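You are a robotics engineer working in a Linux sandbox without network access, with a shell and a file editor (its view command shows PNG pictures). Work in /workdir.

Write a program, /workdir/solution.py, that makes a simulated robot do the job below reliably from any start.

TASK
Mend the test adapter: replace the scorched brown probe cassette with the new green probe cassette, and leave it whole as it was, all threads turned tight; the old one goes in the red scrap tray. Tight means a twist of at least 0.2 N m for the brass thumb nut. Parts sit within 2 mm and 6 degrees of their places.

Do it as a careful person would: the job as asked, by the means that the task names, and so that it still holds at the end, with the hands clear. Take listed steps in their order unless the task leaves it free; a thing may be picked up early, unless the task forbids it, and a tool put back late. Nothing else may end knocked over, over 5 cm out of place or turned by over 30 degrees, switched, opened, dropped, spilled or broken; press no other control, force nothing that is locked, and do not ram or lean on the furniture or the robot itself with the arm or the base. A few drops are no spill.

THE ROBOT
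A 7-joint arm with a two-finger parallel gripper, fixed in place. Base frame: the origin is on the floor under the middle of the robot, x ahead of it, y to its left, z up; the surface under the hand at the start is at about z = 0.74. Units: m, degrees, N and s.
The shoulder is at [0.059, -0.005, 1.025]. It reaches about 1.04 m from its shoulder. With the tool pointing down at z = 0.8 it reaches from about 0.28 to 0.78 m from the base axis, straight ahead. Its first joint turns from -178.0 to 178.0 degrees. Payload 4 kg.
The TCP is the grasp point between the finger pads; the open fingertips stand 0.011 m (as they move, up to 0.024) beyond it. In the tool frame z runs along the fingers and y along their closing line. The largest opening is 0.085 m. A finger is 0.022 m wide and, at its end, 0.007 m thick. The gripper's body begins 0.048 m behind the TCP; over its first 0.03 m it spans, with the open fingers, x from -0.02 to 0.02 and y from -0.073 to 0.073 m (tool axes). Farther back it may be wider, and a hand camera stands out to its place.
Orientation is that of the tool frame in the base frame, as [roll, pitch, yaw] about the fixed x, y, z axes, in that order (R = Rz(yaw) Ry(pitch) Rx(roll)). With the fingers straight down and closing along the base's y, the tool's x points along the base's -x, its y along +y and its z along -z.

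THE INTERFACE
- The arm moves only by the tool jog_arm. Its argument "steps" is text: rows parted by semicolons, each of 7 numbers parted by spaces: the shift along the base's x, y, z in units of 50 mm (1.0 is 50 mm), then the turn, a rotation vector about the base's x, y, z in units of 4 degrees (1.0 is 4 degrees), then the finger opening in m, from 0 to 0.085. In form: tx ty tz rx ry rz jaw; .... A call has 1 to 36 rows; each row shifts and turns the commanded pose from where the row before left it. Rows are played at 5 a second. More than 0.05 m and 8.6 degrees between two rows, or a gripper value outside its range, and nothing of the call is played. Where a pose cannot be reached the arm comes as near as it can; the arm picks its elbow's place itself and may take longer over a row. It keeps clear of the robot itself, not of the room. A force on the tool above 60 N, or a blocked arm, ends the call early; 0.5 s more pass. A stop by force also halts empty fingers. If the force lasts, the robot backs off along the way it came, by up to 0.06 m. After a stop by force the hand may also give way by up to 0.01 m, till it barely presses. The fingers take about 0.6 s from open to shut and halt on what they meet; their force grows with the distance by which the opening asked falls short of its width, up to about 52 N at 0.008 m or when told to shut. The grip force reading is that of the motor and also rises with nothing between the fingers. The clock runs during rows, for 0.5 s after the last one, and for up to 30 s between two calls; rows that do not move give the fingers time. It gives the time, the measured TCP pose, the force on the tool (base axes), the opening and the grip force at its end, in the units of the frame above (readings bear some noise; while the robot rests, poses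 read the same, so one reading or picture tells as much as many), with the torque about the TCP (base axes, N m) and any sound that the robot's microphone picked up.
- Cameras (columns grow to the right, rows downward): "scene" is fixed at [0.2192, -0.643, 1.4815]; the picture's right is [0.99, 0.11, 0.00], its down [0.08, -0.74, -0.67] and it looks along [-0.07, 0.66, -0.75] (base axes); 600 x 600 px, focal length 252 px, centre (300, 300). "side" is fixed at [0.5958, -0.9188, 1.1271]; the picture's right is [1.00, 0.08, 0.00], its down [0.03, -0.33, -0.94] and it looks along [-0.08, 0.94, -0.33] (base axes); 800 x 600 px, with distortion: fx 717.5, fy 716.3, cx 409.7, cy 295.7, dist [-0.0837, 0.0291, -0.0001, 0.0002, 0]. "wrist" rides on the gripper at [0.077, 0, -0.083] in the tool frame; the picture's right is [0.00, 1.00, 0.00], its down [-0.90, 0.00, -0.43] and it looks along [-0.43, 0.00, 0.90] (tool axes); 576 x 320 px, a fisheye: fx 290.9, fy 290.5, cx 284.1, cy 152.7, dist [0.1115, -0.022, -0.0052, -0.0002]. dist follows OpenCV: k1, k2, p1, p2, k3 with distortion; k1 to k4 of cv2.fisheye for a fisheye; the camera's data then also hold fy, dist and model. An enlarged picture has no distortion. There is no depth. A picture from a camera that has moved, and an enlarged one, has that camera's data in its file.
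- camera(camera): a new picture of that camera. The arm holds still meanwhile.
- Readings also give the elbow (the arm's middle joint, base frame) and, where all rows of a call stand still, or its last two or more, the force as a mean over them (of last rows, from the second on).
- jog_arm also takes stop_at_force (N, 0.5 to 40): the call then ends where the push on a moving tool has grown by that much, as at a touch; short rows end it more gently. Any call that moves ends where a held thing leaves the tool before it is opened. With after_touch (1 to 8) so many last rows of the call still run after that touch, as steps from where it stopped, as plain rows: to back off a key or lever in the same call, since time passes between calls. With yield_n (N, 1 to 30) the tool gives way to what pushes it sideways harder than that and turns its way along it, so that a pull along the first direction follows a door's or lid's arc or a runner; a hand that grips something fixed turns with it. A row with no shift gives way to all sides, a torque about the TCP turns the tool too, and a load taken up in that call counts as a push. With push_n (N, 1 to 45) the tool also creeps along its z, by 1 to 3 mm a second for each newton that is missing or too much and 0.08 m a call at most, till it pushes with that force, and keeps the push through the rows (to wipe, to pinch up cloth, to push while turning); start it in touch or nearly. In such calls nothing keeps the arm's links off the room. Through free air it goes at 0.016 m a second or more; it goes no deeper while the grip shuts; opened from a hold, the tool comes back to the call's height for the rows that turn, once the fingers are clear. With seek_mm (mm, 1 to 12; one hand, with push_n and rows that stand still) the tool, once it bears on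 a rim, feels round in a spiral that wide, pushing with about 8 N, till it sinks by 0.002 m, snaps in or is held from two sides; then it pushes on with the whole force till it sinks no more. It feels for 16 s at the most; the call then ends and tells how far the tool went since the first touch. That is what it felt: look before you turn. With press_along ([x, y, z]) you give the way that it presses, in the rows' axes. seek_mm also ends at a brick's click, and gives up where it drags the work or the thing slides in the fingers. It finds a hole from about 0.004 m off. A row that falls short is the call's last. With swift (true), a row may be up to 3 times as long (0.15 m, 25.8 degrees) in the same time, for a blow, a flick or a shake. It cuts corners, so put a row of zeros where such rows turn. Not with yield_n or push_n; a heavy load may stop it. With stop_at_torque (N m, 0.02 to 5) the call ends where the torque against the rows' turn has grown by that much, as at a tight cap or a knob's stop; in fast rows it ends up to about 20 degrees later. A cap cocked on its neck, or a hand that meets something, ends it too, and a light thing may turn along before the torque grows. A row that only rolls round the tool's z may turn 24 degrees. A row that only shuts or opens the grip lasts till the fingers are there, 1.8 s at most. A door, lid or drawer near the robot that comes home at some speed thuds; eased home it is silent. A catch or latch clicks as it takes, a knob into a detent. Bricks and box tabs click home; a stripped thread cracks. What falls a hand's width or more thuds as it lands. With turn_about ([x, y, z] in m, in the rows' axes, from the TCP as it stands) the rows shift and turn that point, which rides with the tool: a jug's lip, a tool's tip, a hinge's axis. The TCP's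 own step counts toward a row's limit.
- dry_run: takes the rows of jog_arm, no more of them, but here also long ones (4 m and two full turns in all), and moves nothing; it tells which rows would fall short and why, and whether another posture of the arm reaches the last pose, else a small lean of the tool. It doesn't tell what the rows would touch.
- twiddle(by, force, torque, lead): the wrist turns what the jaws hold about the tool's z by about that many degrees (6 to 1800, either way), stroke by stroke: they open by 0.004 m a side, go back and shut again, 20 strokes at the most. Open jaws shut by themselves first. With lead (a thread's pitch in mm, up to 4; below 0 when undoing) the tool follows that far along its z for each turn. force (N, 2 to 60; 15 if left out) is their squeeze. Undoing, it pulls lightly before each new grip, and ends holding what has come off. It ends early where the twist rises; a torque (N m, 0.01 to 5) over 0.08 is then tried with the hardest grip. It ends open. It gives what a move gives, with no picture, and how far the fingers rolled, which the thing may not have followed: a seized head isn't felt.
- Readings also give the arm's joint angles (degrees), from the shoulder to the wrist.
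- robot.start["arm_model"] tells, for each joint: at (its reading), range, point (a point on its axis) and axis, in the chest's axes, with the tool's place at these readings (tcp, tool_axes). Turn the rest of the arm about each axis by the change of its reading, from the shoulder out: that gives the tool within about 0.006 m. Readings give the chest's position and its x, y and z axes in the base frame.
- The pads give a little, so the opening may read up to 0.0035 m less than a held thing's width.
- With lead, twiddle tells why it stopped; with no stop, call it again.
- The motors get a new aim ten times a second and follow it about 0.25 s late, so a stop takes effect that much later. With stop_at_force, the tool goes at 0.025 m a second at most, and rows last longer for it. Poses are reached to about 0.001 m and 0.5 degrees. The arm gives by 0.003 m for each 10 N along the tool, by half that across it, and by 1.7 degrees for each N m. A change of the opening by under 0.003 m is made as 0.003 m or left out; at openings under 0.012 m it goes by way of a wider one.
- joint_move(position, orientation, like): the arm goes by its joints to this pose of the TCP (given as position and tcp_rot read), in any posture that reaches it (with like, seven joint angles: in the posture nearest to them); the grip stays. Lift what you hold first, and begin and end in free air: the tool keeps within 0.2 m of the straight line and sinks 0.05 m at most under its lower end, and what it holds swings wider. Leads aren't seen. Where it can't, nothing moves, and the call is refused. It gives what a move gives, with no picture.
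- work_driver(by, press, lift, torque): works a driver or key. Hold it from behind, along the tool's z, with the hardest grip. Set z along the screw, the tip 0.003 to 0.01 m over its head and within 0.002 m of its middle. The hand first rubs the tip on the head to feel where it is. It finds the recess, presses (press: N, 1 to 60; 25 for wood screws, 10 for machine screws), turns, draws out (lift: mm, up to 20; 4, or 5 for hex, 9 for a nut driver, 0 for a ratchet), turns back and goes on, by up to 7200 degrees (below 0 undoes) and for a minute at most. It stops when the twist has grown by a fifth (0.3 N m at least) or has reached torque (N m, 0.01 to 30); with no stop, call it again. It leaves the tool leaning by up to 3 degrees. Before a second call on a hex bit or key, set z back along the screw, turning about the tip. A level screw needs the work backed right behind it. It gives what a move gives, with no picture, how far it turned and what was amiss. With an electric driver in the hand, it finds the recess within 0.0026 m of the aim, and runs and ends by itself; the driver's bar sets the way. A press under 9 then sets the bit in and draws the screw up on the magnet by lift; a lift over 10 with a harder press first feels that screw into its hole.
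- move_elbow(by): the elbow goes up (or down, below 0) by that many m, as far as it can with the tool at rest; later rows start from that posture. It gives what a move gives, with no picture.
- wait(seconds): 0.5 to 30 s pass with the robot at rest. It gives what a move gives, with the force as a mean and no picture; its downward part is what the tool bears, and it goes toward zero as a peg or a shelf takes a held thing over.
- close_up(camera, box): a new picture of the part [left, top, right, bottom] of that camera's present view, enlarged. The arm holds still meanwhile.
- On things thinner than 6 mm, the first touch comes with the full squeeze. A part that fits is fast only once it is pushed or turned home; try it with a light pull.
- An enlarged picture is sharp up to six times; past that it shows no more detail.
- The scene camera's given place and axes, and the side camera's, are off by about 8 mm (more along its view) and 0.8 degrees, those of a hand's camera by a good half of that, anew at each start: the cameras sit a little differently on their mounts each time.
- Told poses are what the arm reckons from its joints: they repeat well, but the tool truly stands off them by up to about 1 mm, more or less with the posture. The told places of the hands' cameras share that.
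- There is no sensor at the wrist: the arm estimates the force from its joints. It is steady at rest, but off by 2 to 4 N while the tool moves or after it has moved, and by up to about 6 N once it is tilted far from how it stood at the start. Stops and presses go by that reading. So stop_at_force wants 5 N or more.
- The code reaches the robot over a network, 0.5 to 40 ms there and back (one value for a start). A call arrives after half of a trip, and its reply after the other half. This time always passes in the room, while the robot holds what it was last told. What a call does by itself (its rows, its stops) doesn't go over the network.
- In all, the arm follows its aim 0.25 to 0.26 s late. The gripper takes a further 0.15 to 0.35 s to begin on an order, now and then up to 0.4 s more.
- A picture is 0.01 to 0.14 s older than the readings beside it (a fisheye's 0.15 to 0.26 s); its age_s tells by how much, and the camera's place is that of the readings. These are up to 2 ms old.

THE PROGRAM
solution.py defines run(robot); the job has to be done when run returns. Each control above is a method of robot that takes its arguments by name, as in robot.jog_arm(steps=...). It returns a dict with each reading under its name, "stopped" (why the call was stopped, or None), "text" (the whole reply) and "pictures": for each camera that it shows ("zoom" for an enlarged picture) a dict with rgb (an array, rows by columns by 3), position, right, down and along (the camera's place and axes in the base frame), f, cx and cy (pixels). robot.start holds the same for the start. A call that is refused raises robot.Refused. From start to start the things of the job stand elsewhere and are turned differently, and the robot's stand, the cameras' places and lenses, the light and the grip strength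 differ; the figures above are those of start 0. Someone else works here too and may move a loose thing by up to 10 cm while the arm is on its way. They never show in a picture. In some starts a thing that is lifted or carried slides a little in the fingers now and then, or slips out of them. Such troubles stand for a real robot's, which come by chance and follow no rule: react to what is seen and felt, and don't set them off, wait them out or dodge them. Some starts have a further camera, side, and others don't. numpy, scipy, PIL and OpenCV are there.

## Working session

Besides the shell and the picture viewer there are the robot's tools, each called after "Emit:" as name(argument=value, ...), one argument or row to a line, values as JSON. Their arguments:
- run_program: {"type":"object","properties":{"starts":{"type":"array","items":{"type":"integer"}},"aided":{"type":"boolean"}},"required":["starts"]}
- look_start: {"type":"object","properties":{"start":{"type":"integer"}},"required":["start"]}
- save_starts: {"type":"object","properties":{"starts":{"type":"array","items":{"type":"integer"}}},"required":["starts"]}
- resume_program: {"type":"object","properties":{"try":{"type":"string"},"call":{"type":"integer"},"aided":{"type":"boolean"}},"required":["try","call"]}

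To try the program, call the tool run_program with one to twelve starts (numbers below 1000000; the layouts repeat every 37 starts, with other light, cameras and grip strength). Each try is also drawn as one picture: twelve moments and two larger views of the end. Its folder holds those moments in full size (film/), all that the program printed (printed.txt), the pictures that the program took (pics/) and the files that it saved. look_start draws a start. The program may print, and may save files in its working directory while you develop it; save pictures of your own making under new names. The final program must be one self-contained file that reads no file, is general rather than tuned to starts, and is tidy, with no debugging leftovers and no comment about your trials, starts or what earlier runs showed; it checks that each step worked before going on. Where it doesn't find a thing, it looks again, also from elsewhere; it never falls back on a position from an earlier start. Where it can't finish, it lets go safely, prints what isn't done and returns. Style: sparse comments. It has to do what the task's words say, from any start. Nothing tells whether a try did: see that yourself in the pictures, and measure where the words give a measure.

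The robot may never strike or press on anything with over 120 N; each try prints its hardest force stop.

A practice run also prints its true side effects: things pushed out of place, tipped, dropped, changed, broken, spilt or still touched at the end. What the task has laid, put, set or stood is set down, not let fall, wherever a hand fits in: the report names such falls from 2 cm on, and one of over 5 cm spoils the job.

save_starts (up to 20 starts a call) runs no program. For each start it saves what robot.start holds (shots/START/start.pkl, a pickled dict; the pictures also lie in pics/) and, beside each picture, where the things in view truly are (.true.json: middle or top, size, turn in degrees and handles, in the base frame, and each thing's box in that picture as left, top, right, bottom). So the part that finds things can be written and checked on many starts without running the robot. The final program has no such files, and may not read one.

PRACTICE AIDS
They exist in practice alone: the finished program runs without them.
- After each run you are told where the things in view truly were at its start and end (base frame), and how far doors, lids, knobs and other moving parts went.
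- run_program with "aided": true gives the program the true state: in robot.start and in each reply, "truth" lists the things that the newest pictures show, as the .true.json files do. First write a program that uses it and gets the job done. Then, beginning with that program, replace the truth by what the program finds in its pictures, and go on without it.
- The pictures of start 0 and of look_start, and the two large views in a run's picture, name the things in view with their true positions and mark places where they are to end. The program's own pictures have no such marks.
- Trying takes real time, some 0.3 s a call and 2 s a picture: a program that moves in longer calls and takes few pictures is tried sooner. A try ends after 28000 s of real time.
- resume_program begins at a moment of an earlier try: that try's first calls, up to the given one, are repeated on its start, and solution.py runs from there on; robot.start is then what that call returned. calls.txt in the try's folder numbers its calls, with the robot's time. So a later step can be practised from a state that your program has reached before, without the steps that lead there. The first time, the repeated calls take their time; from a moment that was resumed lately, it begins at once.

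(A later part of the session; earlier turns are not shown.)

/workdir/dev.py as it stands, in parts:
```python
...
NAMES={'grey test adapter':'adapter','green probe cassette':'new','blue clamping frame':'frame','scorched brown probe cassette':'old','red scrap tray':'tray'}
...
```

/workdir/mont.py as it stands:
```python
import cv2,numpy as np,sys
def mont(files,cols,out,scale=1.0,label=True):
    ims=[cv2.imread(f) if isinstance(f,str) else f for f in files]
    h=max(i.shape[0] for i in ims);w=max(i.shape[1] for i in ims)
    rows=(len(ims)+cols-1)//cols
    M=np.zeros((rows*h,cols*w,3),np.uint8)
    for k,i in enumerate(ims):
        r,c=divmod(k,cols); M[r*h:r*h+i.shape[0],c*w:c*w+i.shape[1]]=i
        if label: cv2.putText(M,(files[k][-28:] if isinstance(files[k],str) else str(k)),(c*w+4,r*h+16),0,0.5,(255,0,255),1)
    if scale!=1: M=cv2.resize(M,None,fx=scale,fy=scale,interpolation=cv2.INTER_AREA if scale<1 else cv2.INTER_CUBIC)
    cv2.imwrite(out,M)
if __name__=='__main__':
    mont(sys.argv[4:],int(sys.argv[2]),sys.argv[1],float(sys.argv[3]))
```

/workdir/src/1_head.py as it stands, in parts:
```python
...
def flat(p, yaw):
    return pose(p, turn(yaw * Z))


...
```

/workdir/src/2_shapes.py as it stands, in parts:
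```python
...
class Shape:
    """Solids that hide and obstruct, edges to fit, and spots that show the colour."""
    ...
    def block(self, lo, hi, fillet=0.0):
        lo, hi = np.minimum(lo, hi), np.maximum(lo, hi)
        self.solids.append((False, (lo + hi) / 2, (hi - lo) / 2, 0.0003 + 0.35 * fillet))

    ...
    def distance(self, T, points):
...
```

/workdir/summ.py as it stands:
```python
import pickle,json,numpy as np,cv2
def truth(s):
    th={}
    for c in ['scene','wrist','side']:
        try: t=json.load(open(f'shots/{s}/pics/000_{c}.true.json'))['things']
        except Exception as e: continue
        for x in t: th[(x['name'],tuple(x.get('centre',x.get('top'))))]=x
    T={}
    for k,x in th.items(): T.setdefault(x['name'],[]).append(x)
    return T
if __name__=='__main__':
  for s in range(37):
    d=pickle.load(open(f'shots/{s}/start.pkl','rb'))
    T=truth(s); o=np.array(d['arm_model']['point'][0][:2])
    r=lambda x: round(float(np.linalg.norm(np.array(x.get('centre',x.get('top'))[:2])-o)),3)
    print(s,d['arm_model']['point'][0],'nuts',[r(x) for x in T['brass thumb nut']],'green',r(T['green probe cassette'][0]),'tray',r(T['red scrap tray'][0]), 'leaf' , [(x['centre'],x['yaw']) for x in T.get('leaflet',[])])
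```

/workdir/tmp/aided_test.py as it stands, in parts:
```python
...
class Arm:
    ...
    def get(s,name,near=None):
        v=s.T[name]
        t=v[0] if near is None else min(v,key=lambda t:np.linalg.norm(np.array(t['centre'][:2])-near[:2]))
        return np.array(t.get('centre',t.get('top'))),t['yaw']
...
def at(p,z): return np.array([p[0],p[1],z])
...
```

View /workdir/tmp/a.png

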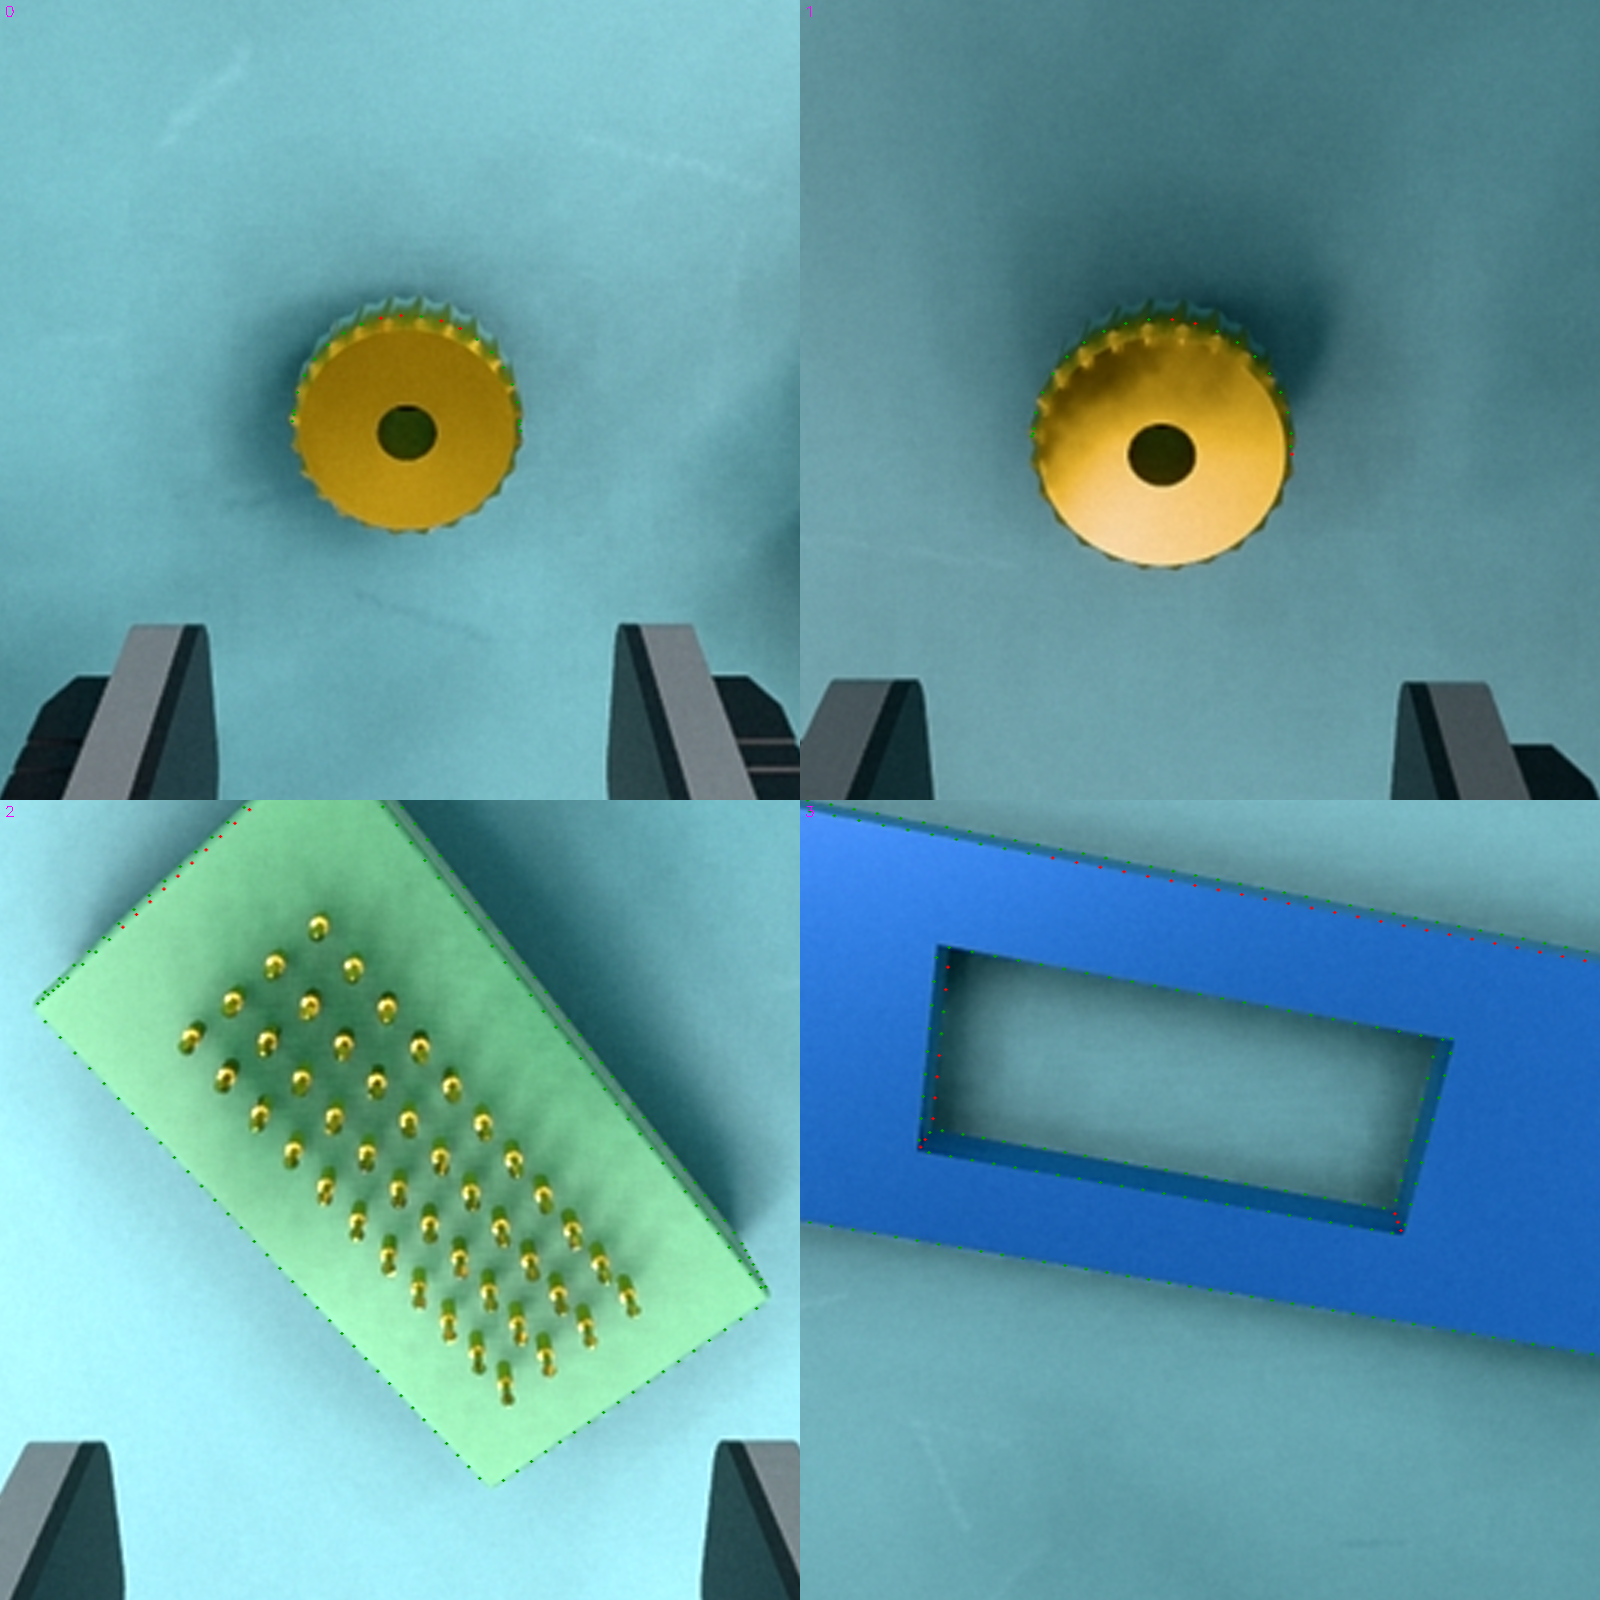

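```bash
cd /workdir; cat > tmp/geo.py <<'E'
import sys; sys.path.insert(0,'/workdir')
from dev import *
from summ import truth
for s in range(37):
    d=pickle.load(open(f'shots/{s}/start.pkl','rb')); T=truth(s); m=d['arm_model']
    if s==0: print(m, d.keys())
    P=np.array(m['point']); C=np.array(d['chest position'])
    L=T.get('leaflet'); out=[]
    if L:
        L=L[0]; LT=flat(at(L['centre'],0.74),L['yaw']); sh=Shape(); sh.block((-.21,-.0965,0),(.21,.0965,.265))
        for n in ['brass thumb nut','green probe cassette','red scrap tray']:
            out.append(round(min(float(sh.distance(LT,np.array([at(x.get('centre',x.get('top')),0.8)]))[0]) for x in T[n]),3))
    print(s,(P[1]+C).round(3),np.linalg.norm(P[3]-P[1]).round(4),np.linalg.norm(P[5]-P[3]).round(4),np.linalg.norm(P[5]-m['tcp']).round(4),'start',np.round(d['position'],2),np.round(d['joint angles']),out, sorted(set(T)-set(NAMES)-{'leaflet','brass thumb nut'}))
E
python3 tmp/geo.py; python3 - <<'E'
import cv2,glob
from mont import mont
f=sorted(glob.glob('/workdir/shots/*/pics/000_side.png'))[:3]
ims=[cv2.resize(cv2.imread(x)[0:330,200:600],None,fx=2,fy=2,interpolation=cv2.INTER_CUBIC) for x in f]+[cv2.resize(cv2.imread('/workdir/start0/pics/000_side.png')[0:330,200:600],None,fx=2,fy=2,interpolation=cv2.INTER_CUBIC)]
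mont(ims,2,'/workdir/tmp/a.png')
E
```

```text
{'at': [-6.18, 22.8, -41.22, 89.12, 15.41, 73.89, 142.83], 'range': [[-175.0, 175.0], [-126.0, 126.0], [-175.0, 175.0], [2.0, 145.0], [-175.0, 175.0], [-117.0, 117.0], [-175.0, 175.0]], 'point': [[0.06, 0.0, -0.1284], [0.0594, -0.0053, 0.0], [0.1398, -0.0205, 0.1939], [0.2175, -0.0241, 0.3895], [0.3738, 0.102, 0.3334], [0.4549, 0.1635, 0.304], [0.4548, 0.1637, 0.1365]], 'axis': [[0.0, 0.0, 1.0], [0.1077, 0.9942, 0.0], [-0.3852, 0.0417, -0.9219], [-0.523, 0.8132, 0.2553], [-0.7662, -0.5797, 0.2772], [-0.6034, 0.7975, 0.0], [-0.0002, -0.0002, 1.0]], 'slides': [False, False, False, False, False, False, False], 'tcp': [0.4549, 0.1637, -0.0055], 'tool_axes': [[-1.0, 0.001, -0.0002], [0.001, 1.0, 0.0002], [0.0002, 0.0002, -1.0]]} dict_keys(['stopped', 'text', 'time', 'position', 'tcp_rot', 'force', 'torque', 'gripper_width', 'finger_force', 'joint angles', 'elbow', 'chest position', 'chest axes', 'pictures', 'arm_model'])
0 [ 0.059 -0.005  1.025] 0.4208 0.3144 0.3095 start [0.45 0.16 1.02] [ -6.  23. -41.  89.  15.  74. 143.] [] []
1 [0.064 0.003 1.025] 0.4208 0.3144 0.3095 start [0.44 0.03 1.05] [127. -42.  79.  95.  42.  93. 131.] [] []
2 [ 0.065 -0.003  1.025] 0.4208 0.3144 0.3095 start [0.28 0.37 1.09] [ 60.  16.   1.  80.  -0.  84. 121.] [] []
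3 [ 0.06  -0.006  1.025] 0.4208 0.3144 0.3095 start [ 0.5  -0.21  1.01] [  -3.   28.   36.   80.  -17.   76. -140.] [] []
4 [ 0.056 -0.003  1.025] 0.4207 0.3145 0.3095 start [ 0.29 -0.32  1.06] [ -54.   11.    0.   90.   -0.   78. -126.] [] []
5 [ 0.064 -0.003  1.025] 0.4208 0.3145 0.3095 start [0.3  0.34 1.  ] [ 54.  16.  -1.  95.   0.  68. 125.] [] []
6 [ 0.065 -0.001  1.025] 0.4207 0.3145 0.3095 start [0.1  0.42 1.06] [83. 15. -2. 87.  1. 78. 95.] [] []
7 [ 0.065 -0.001  1.025] 0.4208 0.3144 0.3095 start [0.14 0.35 1.09] [ 77.   6.  -1.  91.   0.  82. 102.] [] []
8 [0.065 0.003 1.025] 0.4208 0.3144 0.3095 start [ 0.46 -0.02  1.02] [124. -43.  86.  97.  43.  87. 138.] [] []
9 [ 0.057 -0.004  1.025] 0.4208 0.3144 0.3095 start [0.46 0.04 1.06] [-37.  23. -62.  87.  20.  82. 153.] [] []
10 [ 0.063 -0.005  1.025] 0.4208 0.3144 0.3095 start [0.45 0.31 1.05] [ 36.  26.  -4.  71.   2.  83. 140.] [] []
11 [ 0.06  -0.005  1.025] 0.4208 0.3144 0.3095 start [0.42 0.18 1.08] [  3.  16. -32.  84.   8.  82. 145.] [] []
12 [ 0.065 -0.001  1.025] 0.4207 0.3145 0.3095 start [0.15 0.44 1.05] [ 75.  19.  -5.  82.   2.  79. 100.] [] []
13 [ 0.065 -0.002  1.025] 0.4207 0.3144 0.3095 start [0.26 0.38 1.02] [ 61.  18.  -1.  90.   0.  72. 117.] [] []
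14 [0.064 0.004 1.025] 0.4208 0.3144 0.3095 start [0.49 0.   1.07] [132. -44.  86.  83.  44.  98. 140.] [] []
15 [ 0.06  -0.005  1.025] 0.4207 0.3145 0.3095 start [ 0.5  -0.22  1.02] [  -4.   28.   36.   79.  -16.   78. -140.] [0.129, 0.215, 0.145] []
16 [ 0.065 -0.001  1.025] 0.4208 0.3144 0.3095 start [0.18 0.42 1.04] [ 75.  19.   1.  85.  -0.  76. 106.] [] []
17 [ 0.064 -0.004  1.025] 0.4208 0.3144 0.3095 start [0.34 0.31 1.09] [ 45.  14.  -3.  82.   1.  84. 132.] [] []
18 [ 0.058 -0.005  1.025] 0.4208 0.3144 0.3095 start [ 0.46 -0.29  1.08] [ -21.   26.   27.   67.  -12.   89. -134.] [] []
19 [ 0.062 -0.005  1.025] 0.4208 0.3145 0.3095 start [ 0.45 -0.07  1.09] [  20.   12.   37.   86.   -7.   84. -162.] [] []
20 [ 0.06  -0.005  1.025] 0.4208 0.3144 0.3095 start [ 0.45 -0.1   1.09] [  -1.   12.   18.   85.   -4.   83. -162.] [] []
21 [ 0.057 -0.005  1.025] 0.4209 0.3143 0.3095 start [0.54 0.04 0.99] [-26.  36. -53.  81.  29.  77. 152.] [] []
22 [ 0.058 -0.005  1.025] 0.4207 0.3144 0.3095 start [0.54 0.04 1.01] [-26.  35. -53.  79.  28.  80. 152.] [] []
23 [ 0.064 -0.003  1.025] 0.4208 0.3145 0.3095 start [0.32 0.33 1.08] [ 51.  15.  -2.  83.   1.  82. 127.] [] []
24 [0.064 0.003 1.025] 0.4208 0.3144 0.3095 start [0.44 0.03 1.05] [128. -43.  79.  95.  42.  93. 130.] [] []
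25 [0.064 0.003 1.025] 0.4208 0.3144 0.3095 start [ 0.46 -0.03  1.04] [124. -51.  75.  94.  49.  99. 134.] [] []
26 [ 0.065 -0.001  1.025] 0.4207 0.3144 0.3095 start [0.14 0.47 1.  ] [79. 24. -2. 83.  1. 73. 99.] [] []
27 [ 0.062 -0.005  1.025] 0.4208 0.3145 0.3095 start [ 0.54 -0.02  1.  ] [  22.   29.   41.   82.  -19.   76. -160.] [] []
28 [ 0.064 -0.003  1.025] 0.4208 0.3144 0.3095 start [0.28 0.36 1.03] [ 57.  17.  -2.  89.   1.  74. 121.] [] []
29 [ 0.057 -0.005  1.025] 0.4208 0.3144 0.3095 start [0.45 0.09 1.08] [-31.  24. -67.  85.  22.  85. 144.] [] []
30 [ 0.055 -0.003  1.025] 0.4208 0.3144 0.3095 start [ 0.3  -0.35  1.02] [ -56.   17.    0.   91.    0.   71. -124.] [] []
31 [ 0.056 -0.004  1.025] 0.4208 0.3144 0.3095 start [ 0.53 -0.02  1.  ] [-38.  38. -63.  83.  34.  80. 153.] [0.178, 0.203, 0.183] []
32 [ 0.059 -0.005  1.025] 0.4208 0.3144 0.3095 start [0.53 0.14 1.08] [ -6.  30. -42.  67.  19.  90. 148.] [] []
33 [ 0.058 -0.005  1.025] 0.4208 0.3144 0.3095 start [ 0.37 -0.25  1.  ] [ -26.   14.   16.   99.   -4.   67. -136.] [] []
34 [ 0.056 -0.004  1.025] 0.4209 0.3145 0.3095 start [0.46 0.03 1.07] [-45.  41. -94.  86.  41.  95. 134.] [] []
35 [ 0.065 -0.001  1.025] 0.4208 0.3145 0.3095 start [0.11 0.36 1.08] [82.  7. -1. 92.  0. 81. 97.] [] []
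36 [ 0.06  -0.005  1.025] 0.4208 0.3144 0.3095 start [0.43 0.16 1.05] [ -2.  17. -34.  89.  10.  78. 147.] [] []
```

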